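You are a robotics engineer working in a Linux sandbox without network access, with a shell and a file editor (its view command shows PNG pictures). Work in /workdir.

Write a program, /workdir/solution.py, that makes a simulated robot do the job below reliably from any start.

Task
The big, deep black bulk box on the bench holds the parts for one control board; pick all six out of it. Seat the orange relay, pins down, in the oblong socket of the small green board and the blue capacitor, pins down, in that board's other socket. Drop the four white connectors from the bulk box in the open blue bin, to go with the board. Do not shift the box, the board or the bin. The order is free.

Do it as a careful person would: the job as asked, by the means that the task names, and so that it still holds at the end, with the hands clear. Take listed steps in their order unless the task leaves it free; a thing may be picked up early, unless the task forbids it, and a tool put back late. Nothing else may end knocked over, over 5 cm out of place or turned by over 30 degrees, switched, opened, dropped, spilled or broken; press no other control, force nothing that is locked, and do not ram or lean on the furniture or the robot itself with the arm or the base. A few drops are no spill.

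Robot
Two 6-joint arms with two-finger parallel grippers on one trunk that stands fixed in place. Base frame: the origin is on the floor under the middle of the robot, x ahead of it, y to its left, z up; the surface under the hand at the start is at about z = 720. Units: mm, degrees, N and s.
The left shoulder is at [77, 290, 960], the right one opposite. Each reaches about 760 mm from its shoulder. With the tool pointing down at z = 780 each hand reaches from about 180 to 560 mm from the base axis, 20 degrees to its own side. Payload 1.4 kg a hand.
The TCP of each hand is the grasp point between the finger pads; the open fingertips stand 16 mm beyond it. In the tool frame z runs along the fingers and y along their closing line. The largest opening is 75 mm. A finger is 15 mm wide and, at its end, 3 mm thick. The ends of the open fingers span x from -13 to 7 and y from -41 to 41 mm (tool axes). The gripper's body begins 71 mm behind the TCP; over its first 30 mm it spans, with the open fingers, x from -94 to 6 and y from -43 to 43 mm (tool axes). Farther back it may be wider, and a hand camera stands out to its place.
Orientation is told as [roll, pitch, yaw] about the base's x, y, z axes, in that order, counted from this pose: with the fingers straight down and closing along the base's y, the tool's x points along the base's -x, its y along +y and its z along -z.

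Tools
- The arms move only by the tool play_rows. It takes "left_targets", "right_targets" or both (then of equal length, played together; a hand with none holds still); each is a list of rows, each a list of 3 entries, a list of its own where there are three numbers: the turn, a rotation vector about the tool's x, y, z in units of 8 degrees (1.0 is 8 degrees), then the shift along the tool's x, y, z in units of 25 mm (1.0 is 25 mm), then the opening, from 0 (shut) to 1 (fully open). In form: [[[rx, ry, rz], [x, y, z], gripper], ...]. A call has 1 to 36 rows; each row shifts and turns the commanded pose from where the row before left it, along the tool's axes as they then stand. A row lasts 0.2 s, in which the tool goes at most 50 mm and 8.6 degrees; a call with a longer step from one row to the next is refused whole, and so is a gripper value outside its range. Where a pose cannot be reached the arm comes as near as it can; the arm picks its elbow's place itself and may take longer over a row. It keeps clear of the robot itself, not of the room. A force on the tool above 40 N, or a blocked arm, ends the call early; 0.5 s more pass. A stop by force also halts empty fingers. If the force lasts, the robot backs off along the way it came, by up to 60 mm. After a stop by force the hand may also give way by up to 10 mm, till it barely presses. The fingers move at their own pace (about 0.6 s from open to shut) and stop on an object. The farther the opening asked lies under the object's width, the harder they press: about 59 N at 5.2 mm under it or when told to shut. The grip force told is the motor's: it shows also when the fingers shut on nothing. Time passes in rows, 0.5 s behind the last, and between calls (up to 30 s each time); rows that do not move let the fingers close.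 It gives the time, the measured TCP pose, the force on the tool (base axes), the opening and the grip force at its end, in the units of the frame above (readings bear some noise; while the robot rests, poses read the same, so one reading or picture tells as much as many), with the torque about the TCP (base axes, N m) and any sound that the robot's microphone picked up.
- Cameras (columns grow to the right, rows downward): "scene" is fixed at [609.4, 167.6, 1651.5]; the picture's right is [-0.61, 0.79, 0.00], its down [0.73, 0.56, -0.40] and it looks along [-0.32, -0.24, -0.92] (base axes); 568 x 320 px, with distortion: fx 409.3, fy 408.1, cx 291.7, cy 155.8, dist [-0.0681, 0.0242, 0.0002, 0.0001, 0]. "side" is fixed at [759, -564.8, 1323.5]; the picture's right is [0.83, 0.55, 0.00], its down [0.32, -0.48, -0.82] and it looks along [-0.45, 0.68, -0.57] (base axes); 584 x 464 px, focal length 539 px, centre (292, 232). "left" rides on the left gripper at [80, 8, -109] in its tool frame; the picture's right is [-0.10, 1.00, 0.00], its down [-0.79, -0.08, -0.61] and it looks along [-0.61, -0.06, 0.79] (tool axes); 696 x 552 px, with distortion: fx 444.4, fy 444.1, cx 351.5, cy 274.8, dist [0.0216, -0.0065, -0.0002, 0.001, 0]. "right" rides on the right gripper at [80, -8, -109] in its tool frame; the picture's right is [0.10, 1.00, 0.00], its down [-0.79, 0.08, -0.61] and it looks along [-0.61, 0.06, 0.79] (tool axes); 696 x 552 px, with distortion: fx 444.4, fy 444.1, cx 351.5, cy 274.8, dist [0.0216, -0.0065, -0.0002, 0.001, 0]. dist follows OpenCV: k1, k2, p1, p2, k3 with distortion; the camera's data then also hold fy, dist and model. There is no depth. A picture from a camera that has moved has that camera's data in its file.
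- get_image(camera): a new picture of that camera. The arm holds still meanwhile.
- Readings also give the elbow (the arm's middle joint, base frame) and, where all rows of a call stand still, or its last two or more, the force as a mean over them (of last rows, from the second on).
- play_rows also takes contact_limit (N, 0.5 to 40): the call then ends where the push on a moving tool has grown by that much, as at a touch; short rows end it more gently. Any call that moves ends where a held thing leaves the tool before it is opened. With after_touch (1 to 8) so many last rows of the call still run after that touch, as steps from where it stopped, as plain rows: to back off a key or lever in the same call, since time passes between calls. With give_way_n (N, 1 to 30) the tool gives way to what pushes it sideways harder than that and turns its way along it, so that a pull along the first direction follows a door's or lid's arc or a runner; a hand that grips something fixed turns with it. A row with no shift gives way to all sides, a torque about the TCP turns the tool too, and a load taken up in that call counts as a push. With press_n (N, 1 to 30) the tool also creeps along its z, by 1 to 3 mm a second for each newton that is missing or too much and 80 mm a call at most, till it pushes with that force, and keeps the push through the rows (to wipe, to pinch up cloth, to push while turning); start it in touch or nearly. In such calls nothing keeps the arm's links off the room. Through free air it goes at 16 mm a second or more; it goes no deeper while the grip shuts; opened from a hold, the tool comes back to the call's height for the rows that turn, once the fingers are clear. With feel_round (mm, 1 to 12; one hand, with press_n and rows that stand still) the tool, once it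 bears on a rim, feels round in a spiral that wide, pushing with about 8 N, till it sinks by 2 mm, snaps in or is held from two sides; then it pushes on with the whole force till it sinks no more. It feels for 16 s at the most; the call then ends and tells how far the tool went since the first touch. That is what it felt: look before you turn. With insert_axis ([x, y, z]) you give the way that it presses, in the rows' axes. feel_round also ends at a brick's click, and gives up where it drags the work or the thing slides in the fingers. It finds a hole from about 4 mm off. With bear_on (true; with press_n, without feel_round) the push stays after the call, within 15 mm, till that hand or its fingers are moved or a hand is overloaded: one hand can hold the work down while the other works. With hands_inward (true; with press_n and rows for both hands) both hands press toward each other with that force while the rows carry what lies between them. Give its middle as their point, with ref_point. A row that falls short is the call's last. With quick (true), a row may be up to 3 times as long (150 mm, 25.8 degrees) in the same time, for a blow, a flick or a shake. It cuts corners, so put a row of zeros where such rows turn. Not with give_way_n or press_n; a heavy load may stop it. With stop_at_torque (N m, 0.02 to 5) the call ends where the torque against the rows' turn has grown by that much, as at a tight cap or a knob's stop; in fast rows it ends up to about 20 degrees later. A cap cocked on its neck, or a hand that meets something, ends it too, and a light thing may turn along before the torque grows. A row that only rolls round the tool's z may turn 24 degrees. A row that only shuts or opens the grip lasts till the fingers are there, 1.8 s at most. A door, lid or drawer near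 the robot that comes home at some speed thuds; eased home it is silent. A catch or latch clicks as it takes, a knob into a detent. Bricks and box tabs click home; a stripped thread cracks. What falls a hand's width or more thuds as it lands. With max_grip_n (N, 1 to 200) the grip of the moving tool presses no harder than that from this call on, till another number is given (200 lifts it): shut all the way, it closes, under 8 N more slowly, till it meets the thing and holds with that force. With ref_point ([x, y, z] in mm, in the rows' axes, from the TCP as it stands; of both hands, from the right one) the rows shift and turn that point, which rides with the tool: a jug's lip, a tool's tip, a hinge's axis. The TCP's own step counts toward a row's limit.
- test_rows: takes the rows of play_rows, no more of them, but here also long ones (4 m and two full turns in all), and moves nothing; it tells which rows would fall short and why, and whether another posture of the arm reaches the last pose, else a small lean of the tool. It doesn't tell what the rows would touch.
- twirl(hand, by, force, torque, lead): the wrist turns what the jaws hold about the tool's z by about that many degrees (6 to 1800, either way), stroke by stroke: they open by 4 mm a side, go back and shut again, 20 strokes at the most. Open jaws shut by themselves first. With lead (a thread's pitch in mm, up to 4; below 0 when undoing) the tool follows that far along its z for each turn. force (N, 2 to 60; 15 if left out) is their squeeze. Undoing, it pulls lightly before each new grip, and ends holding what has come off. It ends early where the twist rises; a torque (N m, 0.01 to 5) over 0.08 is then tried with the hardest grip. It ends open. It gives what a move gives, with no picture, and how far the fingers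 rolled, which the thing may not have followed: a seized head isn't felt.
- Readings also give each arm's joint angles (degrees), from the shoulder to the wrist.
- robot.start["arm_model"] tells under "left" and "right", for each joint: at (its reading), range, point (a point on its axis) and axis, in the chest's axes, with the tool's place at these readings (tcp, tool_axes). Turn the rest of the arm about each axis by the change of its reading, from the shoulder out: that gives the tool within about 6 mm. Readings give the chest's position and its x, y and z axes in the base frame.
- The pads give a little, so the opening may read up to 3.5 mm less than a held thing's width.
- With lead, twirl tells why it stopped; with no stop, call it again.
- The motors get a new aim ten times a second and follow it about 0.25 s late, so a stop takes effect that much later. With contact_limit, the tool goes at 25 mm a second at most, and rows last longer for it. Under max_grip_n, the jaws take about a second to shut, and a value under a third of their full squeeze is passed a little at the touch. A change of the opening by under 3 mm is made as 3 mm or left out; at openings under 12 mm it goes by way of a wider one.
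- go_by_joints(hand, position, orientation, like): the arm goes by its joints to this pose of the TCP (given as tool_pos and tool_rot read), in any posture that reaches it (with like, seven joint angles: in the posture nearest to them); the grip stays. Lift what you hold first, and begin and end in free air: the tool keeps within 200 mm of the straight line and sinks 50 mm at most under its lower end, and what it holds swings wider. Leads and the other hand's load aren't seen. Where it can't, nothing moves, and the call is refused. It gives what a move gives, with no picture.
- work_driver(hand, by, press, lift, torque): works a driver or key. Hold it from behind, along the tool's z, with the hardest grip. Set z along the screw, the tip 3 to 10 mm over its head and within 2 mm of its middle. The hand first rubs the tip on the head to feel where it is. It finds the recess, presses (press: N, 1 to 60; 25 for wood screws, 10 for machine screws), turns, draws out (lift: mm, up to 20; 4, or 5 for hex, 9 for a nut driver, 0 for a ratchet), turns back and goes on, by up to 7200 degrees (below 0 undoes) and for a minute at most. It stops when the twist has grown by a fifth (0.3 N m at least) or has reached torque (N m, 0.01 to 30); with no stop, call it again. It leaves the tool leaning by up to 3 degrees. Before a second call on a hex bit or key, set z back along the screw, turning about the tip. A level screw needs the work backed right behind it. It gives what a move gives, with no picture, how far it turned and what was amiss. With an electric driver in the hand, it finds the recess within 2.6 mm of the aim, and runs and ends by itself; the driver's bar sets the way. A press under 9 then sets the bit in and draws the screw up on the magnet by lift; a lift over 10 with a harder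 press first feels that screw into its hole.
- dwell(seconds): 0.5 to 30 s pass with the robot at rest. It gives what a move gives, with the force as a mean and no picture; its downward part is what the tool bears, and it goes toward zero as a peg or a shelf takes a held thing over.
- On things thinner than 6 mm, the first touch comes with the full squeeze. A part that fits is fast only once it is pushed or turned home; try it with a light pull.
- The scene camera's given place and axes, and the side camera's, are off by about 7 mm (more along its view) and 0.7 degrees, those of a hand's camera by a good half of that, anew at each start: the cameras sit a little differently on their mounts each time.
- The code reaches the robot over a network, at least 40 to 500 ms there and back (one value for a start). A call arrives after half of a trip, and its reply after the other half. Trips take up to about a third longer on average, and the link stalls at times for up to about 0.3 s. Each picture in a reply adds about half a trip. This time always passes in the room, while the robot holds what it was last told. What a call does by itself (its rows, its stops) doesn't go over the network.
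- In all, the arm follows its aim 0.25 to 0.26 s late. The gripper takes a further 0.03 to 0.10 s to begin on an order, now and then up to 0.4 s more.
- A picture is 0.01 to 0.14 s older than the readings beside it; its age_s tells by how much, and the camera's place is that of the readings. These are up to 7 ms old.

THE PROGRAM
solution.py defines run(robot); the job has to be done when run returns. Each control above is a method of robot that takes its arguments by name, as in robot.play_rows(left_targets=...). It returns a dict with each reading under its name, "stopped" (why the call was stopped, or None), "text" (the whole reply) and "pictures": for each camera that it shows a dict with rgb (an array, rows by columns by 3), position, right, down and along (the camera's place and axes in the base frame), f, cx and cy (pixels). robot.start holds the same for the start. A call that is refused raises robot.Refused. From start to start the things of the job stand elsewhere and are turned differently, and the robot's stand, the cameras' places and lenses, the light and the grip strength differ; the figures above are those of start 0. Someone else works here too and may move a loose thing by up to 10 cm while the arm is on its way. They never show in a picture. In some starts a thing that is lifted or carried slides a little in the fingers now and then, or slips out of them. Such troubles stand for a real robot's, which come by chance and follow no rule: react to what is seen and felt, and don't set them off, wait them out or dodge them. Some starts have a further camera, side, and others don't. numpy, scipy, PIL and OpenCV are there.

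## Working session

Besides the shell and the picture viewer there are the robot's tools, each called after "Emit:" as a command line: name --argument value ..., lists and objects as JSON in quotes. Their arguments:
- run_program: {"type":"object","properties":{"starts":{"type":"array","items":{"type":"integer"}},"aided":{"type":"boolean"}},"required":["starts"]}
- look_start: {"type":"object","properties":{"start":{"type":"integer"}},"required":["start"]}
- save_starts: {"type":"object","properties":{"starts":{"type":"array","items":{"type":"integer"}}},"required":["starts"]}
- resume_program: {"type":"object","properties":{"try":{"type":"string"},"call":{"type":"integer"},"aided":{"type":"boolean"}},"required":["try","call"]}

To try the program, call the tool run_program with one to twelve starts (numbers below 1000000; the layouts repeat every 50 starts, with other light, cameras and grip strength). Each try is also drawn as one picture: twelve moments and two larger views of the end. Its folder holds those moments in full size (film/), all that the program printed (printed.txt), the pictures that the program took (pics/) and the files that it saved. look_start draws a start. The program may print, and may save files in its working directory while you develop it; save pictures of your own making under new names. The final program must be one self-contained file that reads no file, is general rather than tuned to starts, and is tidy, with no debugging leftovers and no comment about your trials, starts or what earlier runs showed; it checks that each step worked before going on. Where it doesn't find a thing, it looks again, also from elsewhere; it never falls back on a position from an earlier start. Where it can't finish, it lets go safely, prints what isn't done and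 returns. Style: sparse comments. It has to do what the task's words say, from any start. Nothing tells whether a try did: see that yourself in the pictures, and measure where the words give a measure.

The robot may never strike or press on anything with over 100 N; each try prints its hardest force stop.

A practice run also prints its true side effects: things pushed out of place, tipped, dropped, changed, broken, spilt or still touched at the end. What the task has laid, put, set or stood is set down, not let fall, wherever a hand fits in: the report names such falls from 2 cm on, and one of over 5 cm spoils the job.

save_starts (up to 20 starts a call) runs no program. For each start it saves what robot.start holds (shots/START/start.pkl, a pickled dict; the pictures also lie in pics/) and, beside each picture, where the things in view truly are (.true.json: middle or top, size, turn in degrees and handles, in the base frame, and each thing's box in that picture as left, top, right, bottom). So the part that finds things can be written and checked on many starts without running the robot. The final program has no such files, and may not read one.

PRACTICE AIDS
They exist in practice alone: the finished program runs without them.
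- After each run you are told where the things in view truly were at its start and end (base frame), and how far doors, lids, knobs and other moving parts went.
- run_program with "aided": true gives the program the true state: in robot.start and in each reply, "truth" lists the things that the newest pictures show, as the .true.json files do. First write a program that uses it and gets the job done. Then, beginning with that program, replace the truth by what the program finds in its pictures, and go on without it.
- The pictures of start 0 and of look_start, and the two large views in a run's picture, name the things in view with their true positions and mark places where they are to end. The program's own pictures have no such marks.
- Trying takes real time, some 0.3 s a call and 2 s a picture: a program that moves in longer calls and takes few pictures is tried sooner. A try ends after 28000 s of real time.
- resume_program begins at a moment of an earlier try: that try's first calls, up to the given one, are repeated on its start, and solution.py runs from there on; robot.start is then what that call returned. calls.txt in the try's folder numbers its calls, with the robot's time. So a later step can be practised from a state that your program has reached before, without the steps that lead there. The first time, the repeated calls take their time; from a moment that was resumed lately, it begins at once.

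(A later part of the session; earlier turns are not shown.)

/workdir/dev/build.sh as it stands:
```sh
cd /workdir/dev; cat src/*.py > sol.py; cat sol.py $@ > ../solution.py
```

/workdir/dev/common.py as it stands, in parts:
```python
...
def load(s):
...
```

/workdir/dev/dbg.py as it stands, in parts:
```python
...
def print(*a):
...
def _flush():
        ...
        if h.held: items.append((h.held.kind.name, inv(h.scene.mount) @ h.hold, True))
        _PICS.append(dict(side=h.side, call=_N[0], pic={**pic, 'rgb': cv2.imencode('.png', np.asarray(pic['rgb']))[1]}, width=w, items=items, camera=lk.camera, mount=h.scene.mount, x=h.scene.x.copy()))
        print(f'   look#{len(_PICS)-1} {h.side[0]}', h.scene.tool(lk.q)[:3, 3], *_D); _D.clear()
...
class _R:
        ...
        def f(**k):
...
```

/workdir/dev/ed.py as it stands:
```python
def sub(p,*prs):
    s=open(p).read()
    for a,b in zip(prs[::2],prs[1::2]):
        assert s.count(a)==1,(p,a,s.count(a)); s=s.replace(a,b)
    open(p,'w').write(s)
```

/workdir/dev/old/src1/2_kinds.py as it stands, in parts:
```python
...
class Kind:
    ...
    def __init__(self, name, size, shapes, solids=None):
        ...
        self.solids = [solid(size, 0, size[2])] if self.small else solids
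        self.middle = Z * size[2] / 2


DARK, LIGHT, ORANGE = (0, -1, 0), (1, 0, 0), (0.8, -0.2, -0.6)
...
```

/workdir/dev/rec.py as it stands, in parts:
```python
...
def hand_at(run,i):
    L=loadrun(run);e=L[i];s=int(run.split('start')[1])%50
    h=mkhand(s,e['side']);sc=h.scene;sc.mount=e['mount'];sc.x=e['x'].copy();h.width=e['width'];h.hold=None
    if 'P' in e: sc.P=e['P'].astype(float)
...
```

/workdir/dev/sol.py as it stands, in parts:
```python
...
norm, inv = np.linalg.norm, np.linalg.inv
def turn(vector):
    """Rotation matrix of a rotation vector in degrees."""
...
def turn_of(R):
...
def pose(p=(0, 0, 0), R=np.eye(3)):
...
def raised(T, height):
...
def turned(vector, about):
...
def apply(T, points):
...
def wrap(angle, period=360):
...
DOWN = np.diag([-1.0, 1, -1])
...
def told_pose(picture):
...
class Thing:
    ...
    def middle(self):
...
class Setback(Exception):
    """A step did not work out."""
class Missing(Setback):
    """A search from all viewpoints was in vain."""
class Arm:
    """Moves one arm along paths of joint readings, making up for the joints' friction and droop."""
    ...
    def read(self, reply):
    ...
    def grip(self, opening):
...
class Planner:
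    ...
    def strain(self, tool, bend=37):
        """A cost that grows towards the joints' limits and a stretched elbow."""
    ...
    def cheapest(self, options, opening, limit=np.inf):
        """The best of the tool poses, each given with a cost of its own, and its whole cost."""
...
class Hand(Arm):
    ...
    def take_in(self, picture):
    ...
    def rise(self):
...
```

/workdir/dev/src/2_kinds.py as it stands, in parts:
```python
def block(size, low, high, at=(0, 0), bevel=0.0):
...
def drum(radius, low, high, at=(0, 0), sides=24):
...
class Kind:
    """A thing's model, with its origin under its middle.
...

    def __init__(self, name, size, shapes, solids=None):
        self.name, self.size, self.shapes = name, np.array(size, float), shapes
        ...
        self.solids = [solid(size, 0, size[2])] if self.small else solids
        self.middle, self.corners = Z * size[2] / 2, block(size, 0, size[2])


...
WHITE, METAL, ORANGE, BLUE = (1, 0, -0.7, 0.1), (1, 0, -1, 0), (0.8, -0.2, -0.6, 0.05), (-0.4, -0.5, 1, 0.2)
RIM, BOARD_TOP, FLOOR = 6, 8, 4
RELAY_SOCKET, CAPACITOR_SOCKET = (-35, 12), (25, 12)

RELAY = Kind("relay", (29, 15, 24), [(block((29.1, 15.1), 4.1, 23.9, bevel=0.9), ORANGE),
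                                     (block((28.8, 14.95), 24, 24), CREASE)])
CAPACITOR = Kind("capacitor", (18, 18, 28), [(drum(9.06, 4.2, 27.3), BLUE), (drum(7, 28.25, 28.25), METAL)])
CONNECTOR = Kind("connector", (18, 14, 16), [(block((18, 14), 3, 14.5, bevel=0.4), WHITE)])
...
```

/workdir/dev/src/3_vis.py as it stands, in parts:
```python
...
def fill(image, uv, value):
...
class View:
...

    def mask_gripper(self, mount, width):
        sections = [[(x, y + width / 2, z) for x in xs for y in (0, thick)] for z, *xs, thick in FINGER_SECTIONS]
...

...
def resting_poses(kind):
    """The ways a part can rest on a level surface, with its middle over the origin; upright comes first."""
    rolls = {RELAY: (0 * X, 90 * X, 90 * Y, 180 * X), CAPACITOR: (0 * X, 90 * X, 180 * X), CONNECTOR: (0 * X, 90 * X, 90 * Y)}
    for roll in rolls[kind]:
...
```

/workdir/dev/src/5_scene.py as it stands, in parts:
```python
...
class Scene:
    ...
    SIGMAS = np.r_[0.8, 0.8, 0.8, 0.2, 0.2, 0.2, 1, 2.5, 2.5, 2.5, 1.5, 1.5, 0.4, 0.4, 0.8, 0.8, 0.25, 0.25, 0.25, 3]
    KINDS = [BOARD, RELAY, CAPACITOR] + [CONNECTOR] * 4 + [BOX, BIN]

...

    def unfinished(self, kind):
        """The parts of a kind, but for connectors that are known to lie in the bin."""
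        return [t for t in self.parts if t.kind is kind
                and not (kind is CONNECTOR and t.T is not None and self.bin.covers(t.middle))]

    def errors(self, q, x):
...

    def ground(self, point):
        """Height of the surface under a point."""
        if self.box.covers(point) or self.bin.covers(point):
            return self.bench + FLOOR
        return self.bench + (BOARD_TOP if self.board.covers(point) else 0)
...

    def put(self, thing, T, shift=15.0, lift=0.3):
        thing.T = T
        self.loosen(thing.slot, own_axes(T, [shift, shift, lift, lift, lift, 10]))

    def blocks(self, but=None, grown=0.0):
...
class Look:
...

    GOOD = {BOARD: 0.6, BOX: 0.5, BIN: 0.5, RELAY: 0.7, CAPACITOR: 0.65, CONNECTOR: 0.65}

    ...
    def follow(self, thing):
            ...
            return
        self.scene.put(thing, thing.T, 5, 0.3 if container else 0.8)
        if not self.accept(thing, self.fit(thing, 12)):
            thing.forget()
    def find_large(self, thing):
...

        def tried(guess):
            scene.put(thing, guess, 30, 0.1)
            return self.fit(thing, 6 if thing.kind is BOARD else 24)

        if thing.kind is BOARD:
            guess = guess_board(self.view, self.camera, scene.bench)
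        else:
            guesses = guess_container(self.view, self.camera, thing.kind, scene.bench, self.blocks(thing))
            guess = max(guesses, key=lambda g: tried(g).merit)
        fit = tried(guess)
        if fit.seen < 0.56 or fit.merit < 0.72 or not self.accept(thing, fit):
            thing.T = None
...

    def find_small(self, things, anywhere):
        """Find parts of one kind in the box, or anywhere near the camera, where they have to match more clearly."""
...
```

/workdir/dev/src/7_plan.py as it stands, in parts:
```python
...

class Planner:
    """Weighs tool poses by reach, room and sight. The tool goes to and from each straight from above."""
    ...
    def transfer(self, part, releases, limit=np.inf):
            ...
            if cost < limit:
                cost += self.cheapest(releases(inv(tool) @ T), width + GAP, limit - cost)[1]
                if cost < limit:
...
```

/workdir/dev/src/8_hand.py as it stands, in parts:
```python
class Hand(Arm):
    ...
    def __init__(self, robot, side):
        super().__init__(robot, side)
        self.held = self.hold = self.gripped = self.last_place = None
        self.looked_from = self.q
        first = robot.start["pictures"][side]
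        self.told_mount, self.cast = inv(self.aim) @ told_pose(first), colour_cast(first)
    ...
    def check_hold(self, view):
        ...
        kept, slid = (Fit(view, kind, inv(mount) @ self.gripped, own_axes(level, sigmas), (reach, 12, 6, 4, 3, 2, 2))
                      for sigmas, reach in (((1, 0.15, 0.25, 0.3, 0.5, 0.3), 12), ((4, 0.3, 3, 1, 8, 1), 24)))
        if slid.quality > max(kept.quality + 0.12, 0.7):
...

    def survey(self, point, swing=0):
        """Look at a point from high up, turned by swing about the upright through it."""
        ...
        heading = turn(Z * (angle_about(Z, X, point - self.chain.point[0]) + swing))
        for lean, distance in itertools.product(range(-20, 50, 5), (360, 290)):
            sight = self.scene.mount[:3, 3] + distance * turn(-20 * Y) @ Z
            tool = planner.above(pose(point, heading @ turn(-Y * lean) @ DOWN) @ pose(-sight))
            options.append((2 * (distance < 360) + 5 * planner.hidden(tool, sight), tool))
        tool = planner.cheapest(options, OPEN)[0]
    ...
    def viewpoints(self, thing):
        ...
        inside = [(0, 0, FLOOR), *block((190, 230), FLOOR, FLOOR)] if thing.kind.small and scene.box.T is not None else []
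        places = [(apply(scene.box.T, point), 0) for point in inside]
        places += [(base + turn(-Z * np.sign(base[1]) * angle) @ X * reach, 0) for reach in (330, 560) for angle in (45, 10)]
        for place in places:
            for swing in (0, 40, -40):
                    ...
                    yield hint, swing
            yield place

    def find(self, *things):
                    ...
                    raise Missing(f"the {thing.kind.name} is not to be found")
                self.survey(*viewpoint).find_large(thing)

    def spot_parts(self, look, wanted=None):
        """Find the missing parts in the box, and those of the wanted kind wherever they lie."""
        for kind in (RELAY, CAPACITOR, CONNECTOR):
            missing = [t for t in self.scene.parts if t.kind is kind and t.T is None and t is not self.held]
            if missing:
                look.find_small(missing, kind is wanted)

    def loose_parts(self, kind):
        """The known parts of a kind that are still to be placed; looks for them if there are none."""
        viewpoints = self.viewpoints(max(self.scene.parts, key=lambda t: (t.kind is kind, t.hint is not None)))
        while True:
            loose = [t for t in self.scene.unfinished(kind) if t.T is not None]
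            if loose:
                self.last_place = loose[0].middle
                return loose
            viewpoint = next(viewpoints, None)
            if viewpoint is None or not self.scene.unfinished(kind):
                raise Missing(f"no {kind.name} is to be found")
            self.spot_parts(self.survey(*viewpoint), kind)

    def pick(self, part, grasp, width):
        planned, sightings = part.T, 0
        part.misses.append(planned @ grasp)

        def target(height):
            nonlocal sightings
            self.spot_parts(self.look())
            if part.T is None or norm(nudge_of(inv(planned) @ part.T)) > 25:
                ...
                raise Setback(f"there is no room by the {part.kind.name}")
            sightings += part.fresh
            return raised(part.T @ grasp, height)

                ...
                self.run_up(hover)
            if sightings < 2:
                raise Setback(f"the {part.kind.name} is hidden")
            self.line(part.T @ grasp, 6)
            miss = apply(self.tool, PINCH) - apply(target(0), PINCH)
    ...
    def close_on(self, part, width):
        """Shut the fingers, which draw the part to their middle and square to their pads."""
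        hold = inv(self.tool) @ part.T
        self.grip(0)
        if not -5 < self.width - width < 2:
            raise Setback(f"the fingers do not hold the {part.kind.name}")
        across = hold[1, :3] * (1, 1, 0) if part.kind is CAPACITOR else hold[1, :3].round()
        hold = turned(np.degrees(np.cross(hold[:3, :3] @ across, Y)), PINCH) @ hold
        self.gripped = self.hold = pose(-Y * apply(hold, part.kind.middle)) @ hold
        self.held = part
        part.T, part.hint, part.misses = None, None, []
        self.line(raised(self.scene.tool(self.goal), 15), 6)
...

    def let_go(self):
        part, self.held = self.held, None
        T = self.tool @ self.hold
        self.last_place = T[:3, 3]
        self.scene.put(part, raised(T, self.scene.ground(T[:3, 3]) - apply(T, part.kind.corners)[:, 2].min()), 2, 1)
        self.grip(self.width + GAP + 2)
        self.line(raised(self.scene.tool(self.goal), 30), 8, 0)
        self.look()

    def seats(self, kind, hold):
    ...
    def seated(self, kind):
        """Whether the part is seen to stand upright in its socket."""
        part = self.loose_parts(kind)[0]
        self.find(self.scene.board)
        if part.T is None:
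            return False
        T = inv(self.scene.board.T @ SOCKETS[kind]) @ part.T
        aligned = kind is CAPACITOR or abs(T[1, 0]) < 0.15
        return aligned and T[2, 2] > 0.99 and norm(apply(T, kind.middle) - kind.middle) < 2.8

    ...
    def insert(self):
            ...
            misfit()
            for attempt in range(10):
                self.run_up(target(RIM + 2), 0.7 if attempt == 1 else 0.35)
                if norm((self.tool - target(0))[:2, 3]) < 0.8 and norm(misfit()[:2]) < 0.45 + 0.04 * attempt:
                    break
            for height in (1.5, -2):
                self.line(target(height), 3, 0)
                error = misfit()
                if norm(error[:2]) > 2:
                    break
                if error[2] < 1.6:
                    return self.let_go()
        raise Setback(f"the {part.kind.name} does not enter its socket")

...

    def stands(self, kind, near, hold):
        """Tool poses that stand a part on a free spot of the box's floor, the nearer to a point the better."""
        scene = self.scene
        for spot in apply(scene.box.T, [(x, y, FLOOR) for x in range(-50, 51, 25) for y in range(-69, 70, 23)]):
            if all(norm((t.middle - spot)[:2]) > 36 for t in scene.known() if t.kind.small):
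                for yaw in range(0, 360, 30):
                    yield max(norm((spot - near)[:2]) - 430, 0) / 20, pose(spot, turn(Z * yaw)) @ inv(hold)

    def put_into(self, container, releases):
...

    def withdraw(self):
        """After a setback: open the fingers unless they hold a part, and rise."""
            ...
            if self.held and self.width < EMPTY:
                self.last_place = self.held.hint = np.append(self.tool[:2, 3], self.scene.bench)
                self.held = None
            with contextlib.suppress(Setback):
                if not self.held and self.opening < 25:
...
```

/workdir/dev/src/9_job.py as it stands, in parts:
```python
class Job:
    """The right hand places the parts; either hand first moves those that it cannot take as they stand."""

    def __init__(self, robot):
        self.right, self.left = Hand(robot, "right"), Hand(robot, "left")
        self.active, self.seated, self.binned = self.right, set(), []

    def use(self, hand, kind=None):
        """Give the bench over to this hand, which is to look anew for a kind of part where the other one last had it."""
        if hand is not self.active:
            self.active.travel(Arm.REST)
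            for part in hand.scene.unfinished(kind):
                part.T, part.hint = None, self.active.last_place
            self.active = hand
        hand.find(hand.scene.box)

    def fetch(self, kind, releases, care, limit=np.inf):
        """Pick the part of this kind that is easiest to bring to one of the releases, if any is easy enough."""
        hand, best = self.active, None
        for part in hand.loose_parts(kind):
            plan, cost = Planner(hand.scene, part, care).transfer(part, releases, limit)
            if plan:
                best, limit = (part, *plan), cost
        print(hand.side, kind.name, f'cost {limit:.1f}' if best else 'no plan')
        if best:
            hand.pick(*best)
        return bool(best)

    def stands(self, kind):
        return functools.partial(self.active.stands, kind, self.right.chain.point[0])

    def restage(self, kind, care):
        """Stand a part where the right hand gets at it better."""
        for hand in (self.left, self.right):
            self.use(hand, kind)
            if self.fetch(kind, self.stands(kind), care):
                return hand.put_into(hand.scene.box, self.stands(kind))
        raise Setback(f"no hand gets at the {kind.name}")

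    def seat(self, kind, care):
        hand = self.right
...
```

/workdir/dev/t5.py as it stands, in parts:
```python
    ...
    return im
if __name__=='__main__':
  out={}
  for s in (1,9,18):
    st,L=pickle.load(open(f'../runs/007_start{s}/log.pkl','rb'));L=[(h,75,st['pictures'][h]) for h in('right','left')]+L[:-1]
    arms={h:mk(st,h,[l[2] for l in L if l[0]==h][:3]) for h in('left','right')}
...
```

View /tmp/b.png

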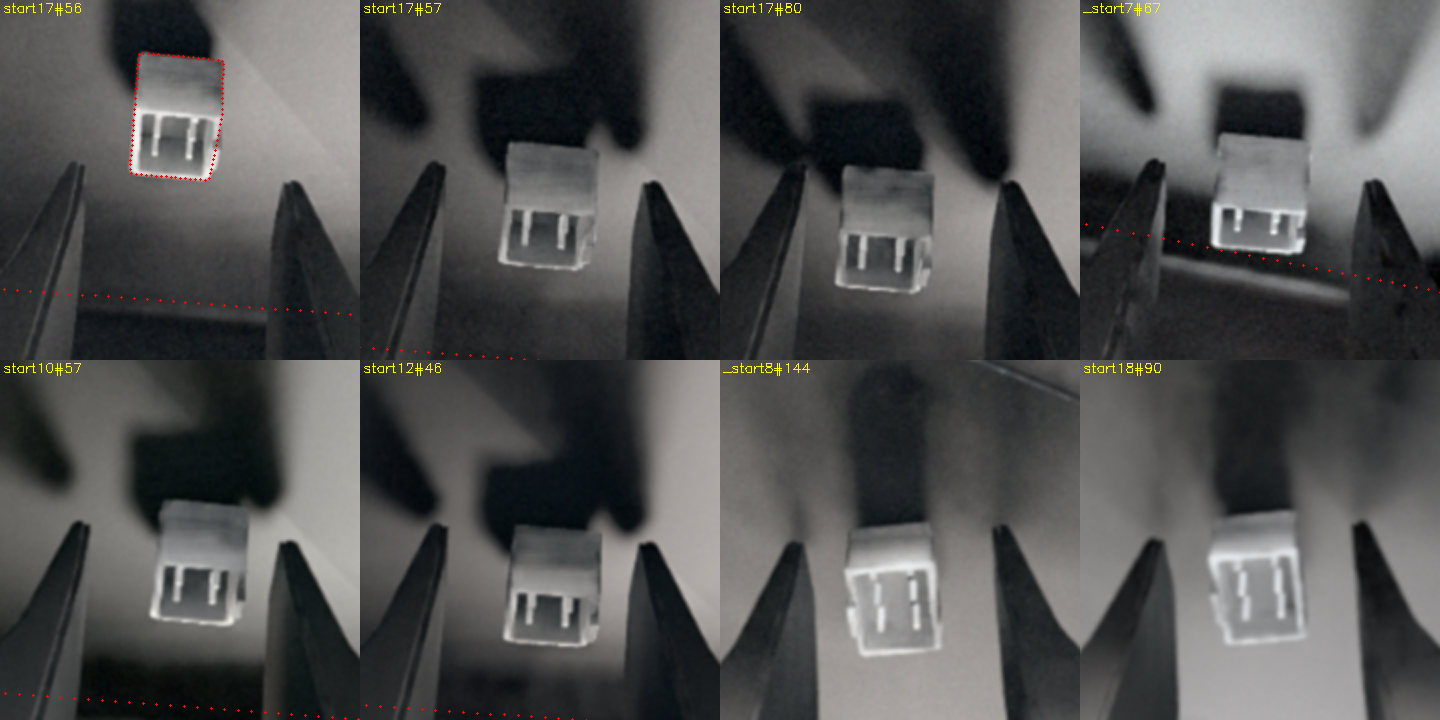

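View /tmp/a.png

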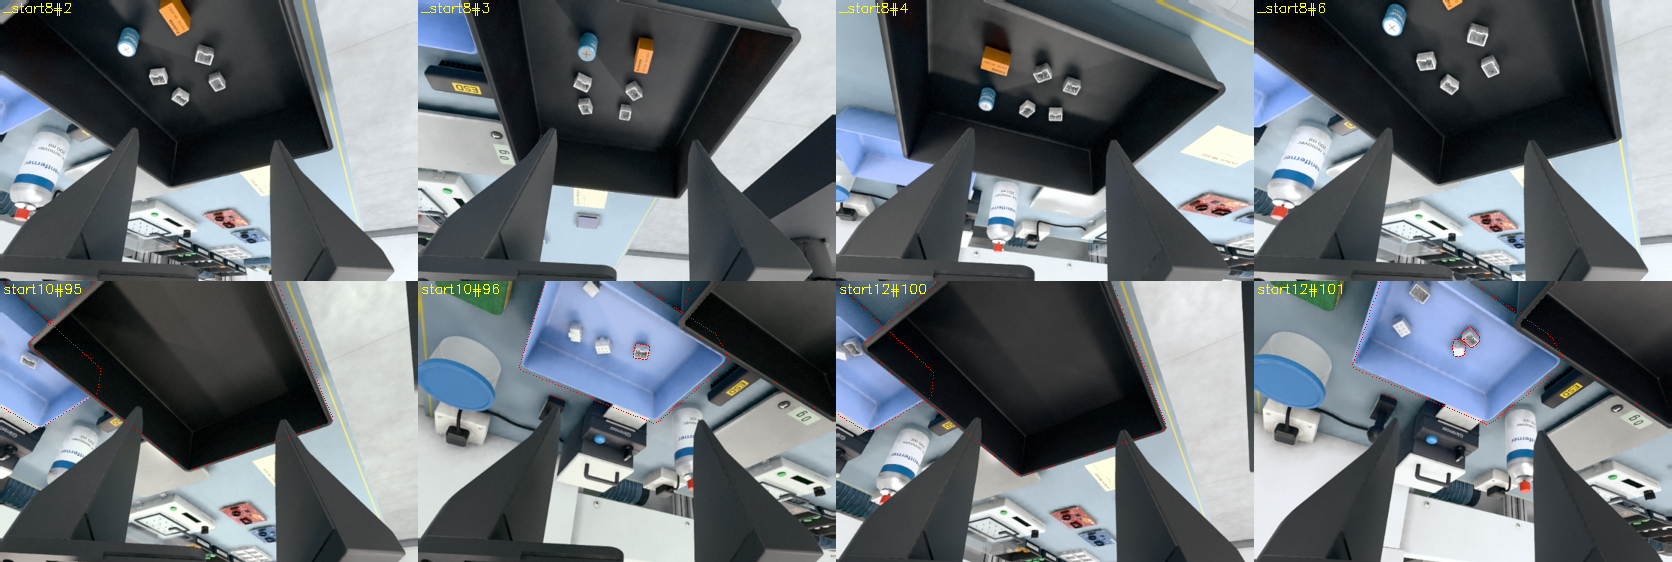

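```bash
cd /workdir/dev; cp -r src src_012; cat > e.py <<'EOF'
from ed import sub
sub('src/2_kinds.py',
'''    def __init__(self, name, size, shapes, solids=None):''',
'''    def __init__(self, name, size, shapes, solids=None, round_=False):''',
'''        self.middle, self.corners = Z * size[2] / 2, block(size, 0, size[2])
''','''        self.middle = Z * size[2] / 2
        self.corners = drum(size[0] / 2, 0, size[2]) if round_ else block(size, 0, size[2])
''',
'''CAPACITOR = Kind("capacitor", (18, 18, 28), [(drum(9.06, 4.2, 27.3), BLUE), (drum(7, 28.25, 28.25), METAL)])''',
'''CAPACITOR = Kind("capacitor", (18, 18, 28), [(drum(9.06, 4.2, 27.3), BLUE), (drum(7, 28.25, 28.25), METAL)], round_=True)''')
sub('src/3_vis.py',
'''    rolls = {RELAY: (0 * X, 90 * X, 90 * Y, 180 * X),''','''    rolls = {RELAY: (0 * X, 90 * X, 90 * Y, 180 * X),''')
sub('src/5_scene.py',
'''[CONNECTOR] * 4 + [BOX, BIN]''','''[CONNECTOR] * 5 + [BOX, BIN]  # a spare connector, lest a false find block a true one''',
'''    def ground(self, point):
        """Height of the surface under a point."""
        if self.box.covers(point) or self.bin.covers(point):
''','''    def contained(self, point):
        return self.box.covers(point, -8) or self.bin.covers(point, -8)

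    def ground(self, point):
        """Height of the surface under a point."""
        if self.contained(point):
''',
'''    def put(self, thing, T, shift=15.0, lift=0.3):
        thing.T = T
        self.loosen(thing.slot, own_axes(T, [shift, shift, lift, lift, lift, 10]))
''','''    def put(self, thing, T, shift, lift, tilt):
        """Start a thing's estimate anew at T, with these standard deviations."""
        thing.T = T
        self.loosen(thing.slot, own_axes(T, [shift, shift, lift, tilt, tilt, 10]))
''',
'''CAPACITOR: 0.65, CONNECTOR: 0.65}''','''CAPACITOR: 0.65, CONNECTOR: 0.45}''',
'''        self.scene.put(thing, thing.T, 5, 0.3 if container else 0.8)
''','''        self.scene.put(thing, thing.T, 5, 0.3 if container else 0.8, ROCKING if thing.kind is BOARD else 0.5)
''',
'''        def tried(guess):
            scene.put(thing, guess, 30, 0.1)
            return self.fit(thing, 6 if thing.kind is BOARD else 24)

        if thing.kind is BOARD:
            guess = guess_board(self.view, self.camera, scene.bench)
        else:
            guesses = guess_container(self.view, self.camera, thing.kind, scene.bench, self.blocks(thing))
            guess = max(guesses, key=lambda g: tried(g).merit)
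        fit = tried(guess)
''','''        def tried(guess, tilt):
            scene.put(thing, guess, 30, 0.1, tilt)
            return self.fit(thing, 6 + 2 * tilt if thing.kind is BOARD else 24)

        if thing.kind is BOARD:
            options = itertools.product([guess_board(self.view, self.camera, scene.bench)], (0.1, ROCKING))
        else:
            options = [(g, 0.1) for g in guess_container(self.view, self.camera, thing.kind, scene.bench, self.blocks(thing))]
        guess, tilt = max(options, key=lambda o: tried(*o).merit - 0.02 * o[1])
        fit = tried(guess, tilt)
''')
s=open('src/5_scene.py').read()
s=s[:s.index('    def find_small')]+'''    def find_seated(self, thing):
        board = self.scene.board
        if board.fresh:
            self.scene.put(thing, board.T @ SOCKETS[thing.kind], 1.2, 0.3, 1)
            fit = self.fit(thing)
            if fit.seen < 0.55 or fit.merit < 0.72 or not self.accept(thing, fit):
                thing.T = None

    def find_small(self, things, anywhere=False):
        """Find parts of one kind in the box and the bin, or anywhere else, where they have to match more clearly."""
        scene, kind, camera = self.scene, things[0].kind, self.camera
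        places = guess_small(self.view, camera, kind, scene.bench + FLOOR + 0.55 * kind.size[2], self.blocks(None))
        places = [p for p in places if scene.contained(p) != anywhere and norm(p - camera[:3, 3]) < (430 if anywhere else 600)]
        seen, quality = (0.7, 0.8) if anywhere else (0.6, 0.72)
        for ray in [apply(inv(camera), place) for place in places[:len(things) + 3]]:
            thing, fits, camera = things[0], [], self.camera
            eye, way = camera[:3, 3], camera[:3, :3] @ ray
            ground, slack = scene.ground(eye + way), (3, 12) if scene.board.covers(eye + way, 10) else (0.3, 0.3)
            for rank, rests in enumerate(resting_poses(kind)):
                place = eye + way * (ground + apply(rests[0], kind.middle)[2] + 1 - eye[2]) / way[2]
                scene.put(thing, pose((*place[:2], ground)), 15, *slack)
                level, blocks = self.sensitivity(thing)[1], self.blocks(thing, place)
                for rest in rests:
                    R = np.kron(np.eye(2), rest[:3, :3])
                    fit = Fit(self.view, kind, inv(camera) @ thing.T @ rest, R.T @ level @ R, (12, 6, 3, 2), blocks)
                    fits.append((fit.merit - 0.08 * (rank > 0), fit.T, thing.T @ rest))
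            _, T, rest = max(fits, key=lambda f: f[0])
            T = camera @ T
            scene.put(thing, pose((*T[:2, 3], rest[2, 3]), turn(Z * turn_of(T @ inv(rest))[2]) @ rest[:3, :3]), 30, *slack)
            fit = self.fit(thing, 6)
            crowded = any(t.kind.small and norm(t.middle - thing.middle) < 12 for t in scene.known(thing))
            if fit.seen < seen or fit.quality < quality or crowded or not self.accept(thing, fit):
                thing.T = None
            things = [t for t in things if t.T is None]
            if not things:
                return


'''
open('src/5_scene.py','w').write(s)
sub('src/2_kinds.py','''RIM, BOARD_TOP, FLOOR = 6, 8, 4
''','''RIM, BOARD_TOP, FLOOR = 6, 8, 4
ROCKING = 3  # a board with a foot over the bench's edge tilts under load
''')
sub('src/7_plan.py',
'''class Planner:''','''def squared(kind, hold):
    """A part's pose in tool axes once the fingers have drawn it to their middle and square to their pads."""
    across = hold[1, :3] * (1, 1, 0) if kind is CAPACITOR else hold[1, :3].round()
    hold = turned(np.degrees(np.cross(hold[:3, :3] @ across / norm(across), Y)), PINCH) @ hold
    return pose(-Y * apply(hold, kind.middle)) @ hold


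class Planner:''',
'''releases(inv(tool) @ T)''','''releases(squared(part.kind, inv(tool) @ T))''')
sub('src/8_hand.py',
'''        self.held = self.hold = self.gripped = self.last_place = None
        self.looked_from = self.q
''','''        self.held = self.hold = self.gripped = self.picked_at = self.last_place = None
        self.looked_from, self.swing = self.q, 0
''',
'''(1, 0.15, 0.25, 0.3, 0.5, 0.3)''','''(1, 0.15, 0.4, 0.3, 0.5, 0.3)''',
'''    def survey(self, point, swing=0):''','''    def survey(self, point, swing=0, farthest=360):''',
'''        for lean, distance in itertools.product(range(-20, 50, 5), (360, 290)):
            sight = self.scene.mount[:3, 3] + distance * turn(-20 * Y) @ Z
''','''        for lean, distance in itertools.product(range(-20, 50, 5), range(farthest, 270, -40)):
            sight = self.scene.mount[:3, 3] + distance * turn(-24 * Y) @ Z
''',
'''(2 * (distance < 360) + 5''','''((farthest - distance) / 35 + 5''',
'''        places = [(apply(scene.box.T, point), 0) for point in inside]
        places += [(base + turn(-Z * np.sign(base[1]) * angle) @ X * reach, 0) for reach in (330, 560) for angle in (45, 10)]
''','''        places = [apply(scene.box.T, point) for point in inside]
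        places += [base + turn(-Z * np.sign(base[1]) * angle) @ X * reach for reach in (330, 560) for angle in (45, 10)]
''',
'''            yield place
''','''            yield place, self.swing
        self.swing = wrap(self.swing + 40, 120)
''',
'''                self.survey(*viewpoint).find_large(thing)''','''                self.survey(*viewpoint, 440 if thing.kind is BOX else 360).find_large(thing)''',
'''    def spot_parts(self, look, wanted=None):
        """Find the missing parts in the box, and those of the wanted kind wherever they lie."""
        for kind in (RELAY, CAPACITOR, CONNECTOR):
            missing = [t for t in self.scene.parts if t.kind is kind and t.T is None and t is not self.held]
            if missing:
                look.find_small(missing, kind is wanted)
''','''    def spot_parts(self, look, wanted=None):
        """Find missing parts in their sockets, the box and the bin; failing that, one of the wanted kind anywhere."""
        def missing():
            return [t for t in self.scene.parts if t.kind is kind and t.T is None and t is not self.held]

        for kind in (RELAY, CAPACITOR, CONNECTOR):
            if kind in SOCKETS and missing():
                look.find_seated(*missing())
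            if missing():
                look.find_small(missing())
            if kind is wanted and missing() and not self.scene.loose(kind):
                look.find_small(missing()[:1], anywhere=True)
''',
'''        while True:
            loose = [t for t in self.scene.unfinished(kind) if t.T is not None]
            if loose:
                self.last_place = loose[0].middle
                return loose
            viewpoint = next(viewpoints, None)
            if viewpoint is None or not self.scene.unfinished(kind):
                raise Missing(f"no {kind.name} is to be found")
            self.spot_parts(self.survey(*viewpoint), kind)
''','''        while not self.scene.loose(kind):
            viewpoint = next(viewpoints, None)
            if viewpoint is None:
                raise Missing(f"no {kind.name} is to be found")
            self.spot_parts(self.survey(*viewpoint), kind)
        self.last_place = self.scene.loose(kind)[0].middle
''',
'''    def loose_parts(self, kind):
        """The known parts of a kind that are still to be placed; looks for them if there are none."""
''','''    def find_part(self, kind):
        """Make sure that a part of this kind is known, not counting connectors in the bin."""
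''',
'''        planned, sightings = part.T, 0
''','''        planned = part.T
''',
'''            nonlocal sightings
''','',
'''            sightings += part.fresh
''','',
'''            if sightings < 2:
                raise Setback(f"the {part.kind.name} is hidden")
''','',
'''        """Shut the fingers, which draw the part to their middle and square to their pads."""
        hold = inv(self.tool) @ part.T
        self.grip(0)
        if not -5 < self.width - width < 2:
            raise Setback(f"the fingers do not hold the {part.kind.name}")
        across = hold[1, :3] * (1, 1, 0) if part.kind is CAPACITOR else hold[1, :3].round()
        hold = turned(np.degrees(np.cross(hold[:3, :3] @ across, Y)), PINCH) @ hold
        self.gripped = self.hold = pose(-Y * apply(hold, part.kind.middle)) @ hold
        self.held = part
''','''        self.grip(0)
        if not -5 < self.width - width < 2:
            part.forget()
            raise Setback(f"the fingers do not hold the {part.kind.name}")
        self.held, self.picked_at = part, self.tool
        self.gripped = self.hold = squared(part.kind, inv(self.tool) @ part.T)
''',
'''        part, self.held = self.held, None
        T = self.tool @ self.hold
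        self.last_place = T[:3, 3]
        self.scene.put(part, raised(T, self.scene.ground(T[:3, 3]) - apply(T, part.kind.corners)[:, 2].min()), 2, 1)
        self.grip(self.width + GAP + 2)
        self.line(raised(self.scene.tool(self.goal), 30), 8, 0)
        self.look()
''','''        self.lose_hold()
        self.grip(self.width + GAP + 2)
        self.line(raised(self.scene.tool(self.goal), 30), 8, 0)
        self.spot_parts(self.look())
''',
'''    def let_go(self):
''','''    def lose_hold(self):
        self.last_place = self.held.hint = np.append(apply(self.tool, PINCH)[:2], self.scene.bench)
        self.held = None

    def let_go(self):
''',
'''        part = self.loose_parts(kind)[0]
        self.find(self.scene.board)
        if part.T is None:
            return False
        T = inv(self.scene.board.T @ SOCKETS[kind]) @ part.T
''','''        self.find(self.scene.board)
        self.find_part(kind)
        if self.scene.board.T is None:
            raise Setback("the board is not where it was")
        T = inv(self.scene.board.T @ SOCKETS[kind]) @ self.scene.loose(kind)[0].T
''',
'''            for attempt in range(10):
                self.run_up(target(RIM + 2), 0.7 if attempt == 1 else 0.35)
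                if norm((self.tool - target(0))[:2, 3]) < 0.8 and norm(misfit()[:2]) < 0.45 + 0.04 * attempt:
                    break
''','''            for attempt in range(14):
                self.run_up(target(RIM + 2), 0.7 if attempt == 1 else 0.35)
                allowed = (0.75 if part.kind is RELAY else 0.45) + 0.05 * attempt
                if norm((self.tool - target(0))[:2, 3]) < allowed + 0.3 and norm(misfit()[:2]) < allowed:
                    break
''',
'''                if norm(error[:2]) > 2:
                    break
                if error[2] < 1.6:
                    return self.let_go()
''','''                if norm(error[:2]) > (2 if error[2] > RIM / 2 else 4):
                    break
                if error[2] < 1.6:
                    return self.let_go()
''',
'''    def stands(self, kind, near, hold):
        """Tool poses that stand a part on a free spot of the box's floor, the nearer to a point the better."""
        scene = self.scene
        for spot in apply(scene.box.T, [(x, y, FLOOR) for x in range(-50, 51, 25) for y in range(-69, 70, 23)]):
            if all(norm((t.middle - spot)[:2]) > 36 for t in scene.known() if t.kind.small):
                for yaw in range(0, 360, 30):
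                    yield max(norm((spot - near)[:2]) - 430, 0) / 20, pose(spot, turn(Z * yaw)) @ inv(hold)
''','''    def stands(self, kind, near, slants, hold):
        """Tool poses that set a part on a free spot of the box's floor, the nearer to a point the better.

        From a small slant the part rocks upright; from a large one it lies down, with room beyond its top end.
        """
        scene = self.scene
        spots = apply(scene.box.T, [(x, y, FLOOR) for x in range(-50, 51, 25) for y in range(-69, 70, 23)])
        spots = [p for p in spots if all(norm((t.middle - p)[:2]) > 36 for t in scene.known() if t.kind.small)]
        gripper, margins = gripper_points(OPEN / 2)
        for slant in slants:
            rest = pose(R=turn(slant * hold[1, :3])) @ pose(-kind.middle)
            rest = raised(rest, -apply(rest, kind.corners)[:, 2].min())
            if (apply(rest @ inv(hold), gripper)[:, 2] < margins / 2).any():
                continue
            for R, spot in itertools.product([turn(Z * yaw) for yaw in range(0, 360, 20)], spots):
                if abs(slant) < 45 or R @ rest[:3, 2] * (1, 1, 0) @ (scene.box.middle - spot) > 45:
                    cost = abs(slant) / 6 + max(norm((spot - near)[:2]) - 430, 0) / 20
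                    yield cost, pose(spot, R) @ rest @ inv(hold)
''',
'''                self.last_place = self.held.hint = np.append(self.tool[:2, 3], self.scene.bench)
                self.held = None
''','''                self.lose_hold()
''',
'''    def withdraw(self):''','''    def undo_pick(self):
        self.travel(self.scene.joints(Planner(self.scene).above(self.picked_at)))
        self.line(raised(self.picked_at, 2), 8)
        self.let_go()

    def withdraw(self):''')
open('src/9_job.py','w').write('''class Job:
    """The right hand places the parts; either hand first moves those that it cannot take as they rest."""

    UPRIGHT, LYING = (0, -12, 12, -23, 23), (-90, 90, -112, 112, -132, 132)

    def __init__(self, robot):
        self.right, self.left = Hand(robot, "right"), Hand(robot, "left")
        self.active, self.seated, self.binned = self.right, set(), []

    def use(self, hand, kind=None):
        """Give the bench over to this hand, which is to look anew for a kind of part where the other one last had it."""
        if hand is not self.active:
            self.active.travel(Arm.REST)
            for part in hand.scene.loose(kind):
                part.T = None
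            for part in hand.scene.parts:
                if part.kind is kind:
                    part.hint = self.active.last_place
            self.active = hand
        hand.find(hand.scene.box)

    def fetch(self, kind, destination, releases, care, limit=np.inf):
        """Pick the part of this kind that is easiest to bring to one of the releases, if any is easy enough."""
        hand, best = self.active, None
        hand.find(destination)
        hand.find_part(kind)
        hand.find(hand.scene.box, destination)
        for part in hand.scene.loose(kind):
            plan, cost = Planner(hand.scene, part, care).transfer(part, releases, limit)
            if plan:
                best, limit = (part, *plan), cost
        print(hand.side, kind.name, f'cost {limit:.1f}' if best else 'no plan', *[f'up {t.T[2, 2]:.1f}' for t in hand.scene.loose(kind) if t.T[2, 2] < 0.99])
        if best:
            hand.pick(*best)
        return bool(best)

    def stands(self, kind, slants):
        return functools.partial(self.active.stands, kind, self.right.chain.point[0], slants)

    def restage(self, kind, care):
        """Stand a part where the right hand gets at it better, or else lay it where it can be stood up."""
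        for hand, slants in ((self.left, self.UPRIGHT), (self.right, self.UPRIGHT),
                             (self.right, self.LYING), (self.left, self.LYING)):
            self.use(hand, kind)
            if self.fetch(kind, hand.scene.box, self.stands(kind, slants), care):
                return hand.put_into(hand.scene.box, self.stands(kind, self.UPRIGHT + self.LYING))
        raise Setback(f"no hand gets at the {kind.name}")

    def seat(self, kind, care):
        hand = self.right
        if hand.seated(kind):
            self.seated.add(kind)
        elif self.fetch(kind, hand.scene.board, functools.partial(hand.seats, kind), care, 7 / care ** 2):
            hand.insert()
        else:
            self.restage(kind, care)

    def drop(self, care):
        hand = self.right
        drops = functools.partial(hand.drops, self.binned)
        if self.fetch(CONNECTOR, hand.scene.bin, drops, care, 11 / care ** 2):
            self.binned.append(hand.put_into(hand.scene.bin, drops))
        else:
            self.restage(CONNECTOR, care)

    def recover(self):
        """After a setback: get clear, and put back a part that is still held."""
        hand = self.active
        ways = (lambda: hand.put_into(hand.scene.box, self.stands(hand.held.kind, self.UPRIGHT + self.LYING)),
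                hand.undo_pick, hand.let_go)
        hand.withdraw()
        for put_back in ways:
            if hand.held:
                with contextlib.suppress(Setback):
                    put_back()
                hand.withdraw()

    def to_do(self, kind):
        return 4 - len(self.binned) if kind is CONNECTOR else int(kind not in self.seated)

    def work_on(self, kind):
        attempts = 0
        while self.to_do(kind) and attempts < 9:
            before, care = self.to_do(kind), 0.89 ** attempts
            try:
                self.use(self.right, kind)
                self.drop(care) if kind is CONNECTOR else self.seat(kind, care)
            except Setback as setback:
                print("Setback:", setback)
                self.recover()
                if isinstance(setback, Missing) and self.active is self.right:
                    return
            attempts = attempts + 1 if self.to_do(kind) == before else 0

    def order(self):
        """The socket nearer to the box comes first, for a load near the bench's edge may rock the board."""
        scene = self.right.scene
        self.right.find(scene.board)
        return sorted(SOCKETS, key=lambda kind: -(scene.board.T @ SOCKETS[kind])[1, 3])

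    def review(self):
        """Look over the work again, and take back what is seen not to hold."""
        hand, scene = self.right, self.right.scene
        self.use(hand)
        for thing in (scene.box, scene.bin):
            hand.find(thing)
            hand.spot_parts(hand.survey(thing.middle))
        hand.find(scene.bin)
        inside = [t.middle for t in scene.known() if t.kind is CONNECTOR and scene.bin.covers(t.middle)]
        self.binned = max(self.binned, inside, key=len)[:max(4 - len(scene.loose(CONNECTOR)), 0)]
        hand.find(scene.board)
        hand.spot_parts(hand.survey(scene.board.middle))
        for kind in list(self.seated):
            self.seated.remove(kind)
            if hand.seated(kind):
                self.seated.add(kind)
        print('review', len(scene.loose(CONNECTOR)), len(inside), len(self.seated))

    def work(self):
        kinds = RELAY, CAPACITOR, CONNECTOR
        for _ in range(3):
            with contextlib.suppress(Setback):
                self.use(self.right)
                for kind in self.order():
                    self.work_on(kind)
            self.work_on(CONNECTOR)
            with contextlib.suppress(Setback):
                self.review()
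            if not any(map(self.to_do, kinds)):
                break
        with contextlib.suppress(Setback):
            self.active.travel(Arm.REST)
        for kind in filter(self.to_do, kinds):
            print(f"Not done: {self.to_do(kind)} {kind.name} is not in place.")


def run(robot):
    Job(robot).work()
''')
sub('src/5_scene.py','''    def unfinished(self, kind):
        """The parts of a kind, but for connectors that are known to lie in the bin."""
        return [t for t in self.parts if t.kind is kind
                and not (kind is CONNECTOR and t.T is not None and self.bin.covers(t.middle))]
''','''    def loose(self, kind):
        """The known parts of a kind, but for connectors in the bin."""
        return [t for t in self.known() if t.kind is kind and not (kind is CONNECTOR and self.bin.covers(t.middle))]
''')
sub('dbg.py',"x=h.scene.x.copy()","x=h.scene.x.copy(), P=h.scene.P.astype('f4'), held=bool(h.held)")
EOF
python e.py; bash build.sh dbg.py; grep -n "def truths" -A14 t*.py | head -30
```

```text
t5.py:3:def truths(sc,s):
t5.py-4-    d,th=load(s);out=[];used=[]
t5.py-5-    for t in sc.things:
t5.py-6-        c=[x for x in th if x['name']==NM[t.kind.name] and x not in used][0];used.append(c)
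t5.py-7-        out.append(pose((*c['centre'][:2],c['foot_top_z'][0]),turn(Z*c['yaw'])))
t5.py-8-    return out
t5.py-9-def draw(view,items,s=1,roi=None,gamma=1):
t5.py-10-    im=(255*(view.rgb.clip(0,255)/255)**gamma).astype(np.uint8)
t5.py-11-    o=np.zeros(2)
t5.py-12-    if roi is not None:
t5.py-13-        c,r=roi;o=np.round(c).astype(int)-r;im=cv2.warpAffine(im,np.float32([[1,0,-o[0]],[0,1,-o[1]]]),(2*r,2*r))
t5.py-14-    im=cv2.resize(im,None,fx=s,fy=s,interpolation=cv2.INTER_CUBIC)
t5.py-15-    for kind,T in items:
t5.py-16-        P,_,_=outline(view,T,kind.shapes)
t5.py-17-        if len(P):
```

```bash
cd /workdir/dev; python - <<'EOF'
from ed import sub
sub('t5.py',"""        c=[x for x in th if x['name']==NM[t.kind.name] and x not in used][0];used.append(c)
""","""        c=[x for x in th if x['name']==NM[t.kind.name] and x not in used]
        if not c: out.append(None);continue
        c=c[0];used.append(c)
""")
sub('rec.py',"sc.x=e['x'].copy()","sc.x[:20]=e['x'][:20]")
EOF
cat > rp.py <<'EOF'
# replay of logged pictures through the present perception
from rec import *
from multiprocessing import Pool
def go(a):
    run,_,n=a.partition(':');L=loadrun(run)[:int(n or 999)];s=int(run.split('start')[1])%50;H={};out=[];cv2.setNumThreads(1);t0=time.time()
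    for i,e in enumerate(L):
        first=e['side'] not in H
        if first:
            h=H[e['side']]=mkhand(s,e['side']);h.scene.mount=e['mount'];h.looked_from=h.q
            st,_=load(s);h.told_mount=inv(h.aim)@told_pose(st['pictures'][e['side']])
            for t in h.scene.things:t.T=None
        h=H[e['side']];sc=h.scene;h.cast=e['cast'];h.width=e['width']
        n,T,_=e['items'][-1] if e['items'] else ('',0,0)
        held=e.get('held',n in('relay','capacitor','connector') and e['width']<29 and norm((e['mount']@T)[:3,3])<45 and abs(apply(e['mount']@T,KN[n].middle)[1])<1)
        if held:
            if not h.held:
                h.held=min([t for t in sc.parts if t.kind.name==n],key=lambda t:100 if t.T is None else norm(t.middle-(e['camera']@T)[:3,3]));h.held.T=None
            h.hold=h.gripped=e['mount']@T
        else: h.held=None
        was=[t.T is not None for t in sc.things]
        lk=h.take_in({**e['pic'],'rgb':cv2.imdecode(e['pic']['rgb'],-1)});high=lk.camera[2,3]>960
        out+=[f"{i}-{t.kind.name[:3]}" for t,w in zip(sc.things,was) if w and t.T is None and t.kind is not CONNECTOR]
        was=[t.T is not None for t in sc.things]
        if high:
            for t in (sc.board,sc.box,sc.bin)[:2 if first else 3] if e['side']=='right' else (sc.box,):
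                if t.T is None: lk.find_large(t)
        if not held:
            h.spot_parts(lk)
            if high:
              for k in (RELAY,CAPACITOR,CONNECTOR):
                m=[t for t in sc.parts if t.kind is k and t.T is None]
                if m and sc.box.T is not None: lk.find_small(m[:1],True)
        for t,w in zip(sc.things,was):
            if not w and t.T is not None and not(t.kind is CONNECTOR and sc.contained(t.middle)): out.append(f"{i}{e['side'][0]}+{t.kind.name[:3]}"+(f"{t.middle.round().astype(int).tolist()}t{np.degrees(np.arccos(min(t.T[2,2],1))):.0f}".replace(' ','') if t.kind not in(BOX,BIN) else ''))
    sc=H['right'].scene
    return f"{run} {time.time()-t0:.0f}s "+' '.join(out)+f" END {[t.middle[:2].round().astype(int).tolist() for t in sc.known() if t.kind is CONNECTOR]}"
if __name__=='__main__':
    for o in Pool(2).imap(go,sys.argv[1:]): print(o,flush=True)
EOF
OMP_NUM_THREADS=1 OPENBLAS_NUM_THREADS=1 python rp.py 012_start6 012_start8:70 012_start14:120 012_start10 012_start12 012_start7
```

```text
012_start6 22s 0r+boa[434,-126,723]t0 1l+rel[415,59,737]t0 1l+cap[476,58,739]t180 1l+box 2r+rel[405,52,735]t0 2r+cap[464,52,737]t0 2r+box 18r+rel[467,-137,739]t0 19r+bin END [[457, 148], [463, 108], [403, 148], [398, 108]]
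012_start8 38s 0r+boa[417,-177,725]t0 9r+rel[405,-214,741]t3 13r+cap[441,98,738]t0 13r+box 37r+rel[353,89,730]t0 52r+rel[408,-216,731]t5 57r+bin END [[441, 193], [446, 153], [387, 194], [381, 154]]
012_start14 48s 0r+boa[415,-231,724]t0 1l+rel[415,55,737]t0 1l+cap[476,51,739]t180 1l+box 4r+rel[410,51,736]t0 4r+cap[472,48,738]t180 4r+box 27r+rel[409,-272,735]t6 32r+bin 80r+cap[386,34,735]t180 105r+cap[399,-214,740]t6 116-rel 116-cap END [[477, 139], [481, 99], [422, 140], [676, -87]]
012_start10 38s 0r+boa[384,-121,724]t0 1l+rel[373,54,736]t0 1l+cap[433,55,738]t0 1l+box 2r+rel[371,56,736]t0 2r+cap[431,57,738]t0 2r+box 16r+rel[423,-119,736]t0 29r+cap[364,-133,739]t1 30r+bin 75-rel 75-cap END [[622, -96], [603, -12], [558, -104], [622, -59]]
012_start12 43s 0r+boa[348,-161,723]t0 0r+rel[314,-173,739]t0 4r+cap[409,53,737]t0 4r+box 18r+rel[311,-173,737]t1 32r+cap[358,-135,740]t1 33r+bin 79l+box END [[551, -110], [591, -39], [571, -34]]
012_start7 39s 2r+rel[312,69,736]t0 2r+cap[371,75,738]t0 2r+box 4r+boa[297,-105,724]t0 17r+rel[321,-141,739]t1 30r+cap[267,-112,740]t1 31r+bin END [[565, -30], [543, -15], [568, 0]]
```

```bash
cd /workdir/dev; cat > slip.py <<'EOF'


# ---- development: let parts fall, then look at them ----
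def _work(self):
    h = self.right; rng = np.random.default_rng(int(abs(h.robot.start['right_tool_pos'][0]) * 10))
    self.use(h)
    for kind, dy in ((RELAY, 0), (CAPACITOR, 0)):
        for _ in range(3):
            try:
                self.fetch(kind, h.scene.box, self.stands(kind, (0,)), 1); break
            except Setback: h.withdraw()
        h.rise(); t = h.scene.tool(h.goal); p = Planner(h.scene)
        a = rng.choice([45, 60, 75])
        opts = [t @ pose(R=turn(Y * s * a)) for s in (-1, 1)] + [t @ pose(R=turn(X * s * a)) for s in (-1, 1)]
        t = raised(min(opts, key=lambda o: p.strain(raised(o, 90), 20)), 90)
        h.travel(h.scene.joints(t)); h.lose_hold(); h.grip(75)
    for sw in (0, 40, -40):
        h.spot_parts(h.survey(apply(h.scene.box.T, (0, -30, 4)), sw))
    for part in h.scene.parts[:2]:
        if part.T is None: continue
        m = part.middle; p = Planner(h.scene)
        for yaw in (-60, 0, 60, 120):
            t = p.cheapest([(0, pose(m + Z * 60, turn(Z * yaw) @ turn(-Y * l) @ DOWN)) for l in (0, 15, 30)], 75)[0]
            if t is not None:
                h.travel(h.scene.joints(p.above(t))); h.line(t); h.spot_parts(h.look())
    h.rise()
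Job.work = _work
EOF
cat > e.py <<'EOF'
from ed import sub
sub('src/5_scene.py',
'''            if fit.seen < 0.55 or fit.merit < 0.72 or not self.accept(thing, fit):
''','''            colour = self.view.mean(likeness(self.view, thing.kind), apply(fit.T, thing.kind.shapes[0][0]))
            if fit.seen < 0.55 or fit.merit < 0.72 or colour < 0.2 or not self.accept(thing, fit):
''')
sub('src/3_vis.py','''    def mask_gripper(''','''    def mean(self, image, corners):
        """The mean of an image within the outline of some points (camera axes)."""
        weights = fill(0 * self.free, self.project(corners), 1) * self.free
        return np.sum(image * weights) / (weights.sum() + 1e-6)

    def mask_gripper(''')
EOF
python e.py; cat dbg.py slip.py > /tmp/x.py; bash build.sh /tmp/x.py
```

```text
(no output)
```

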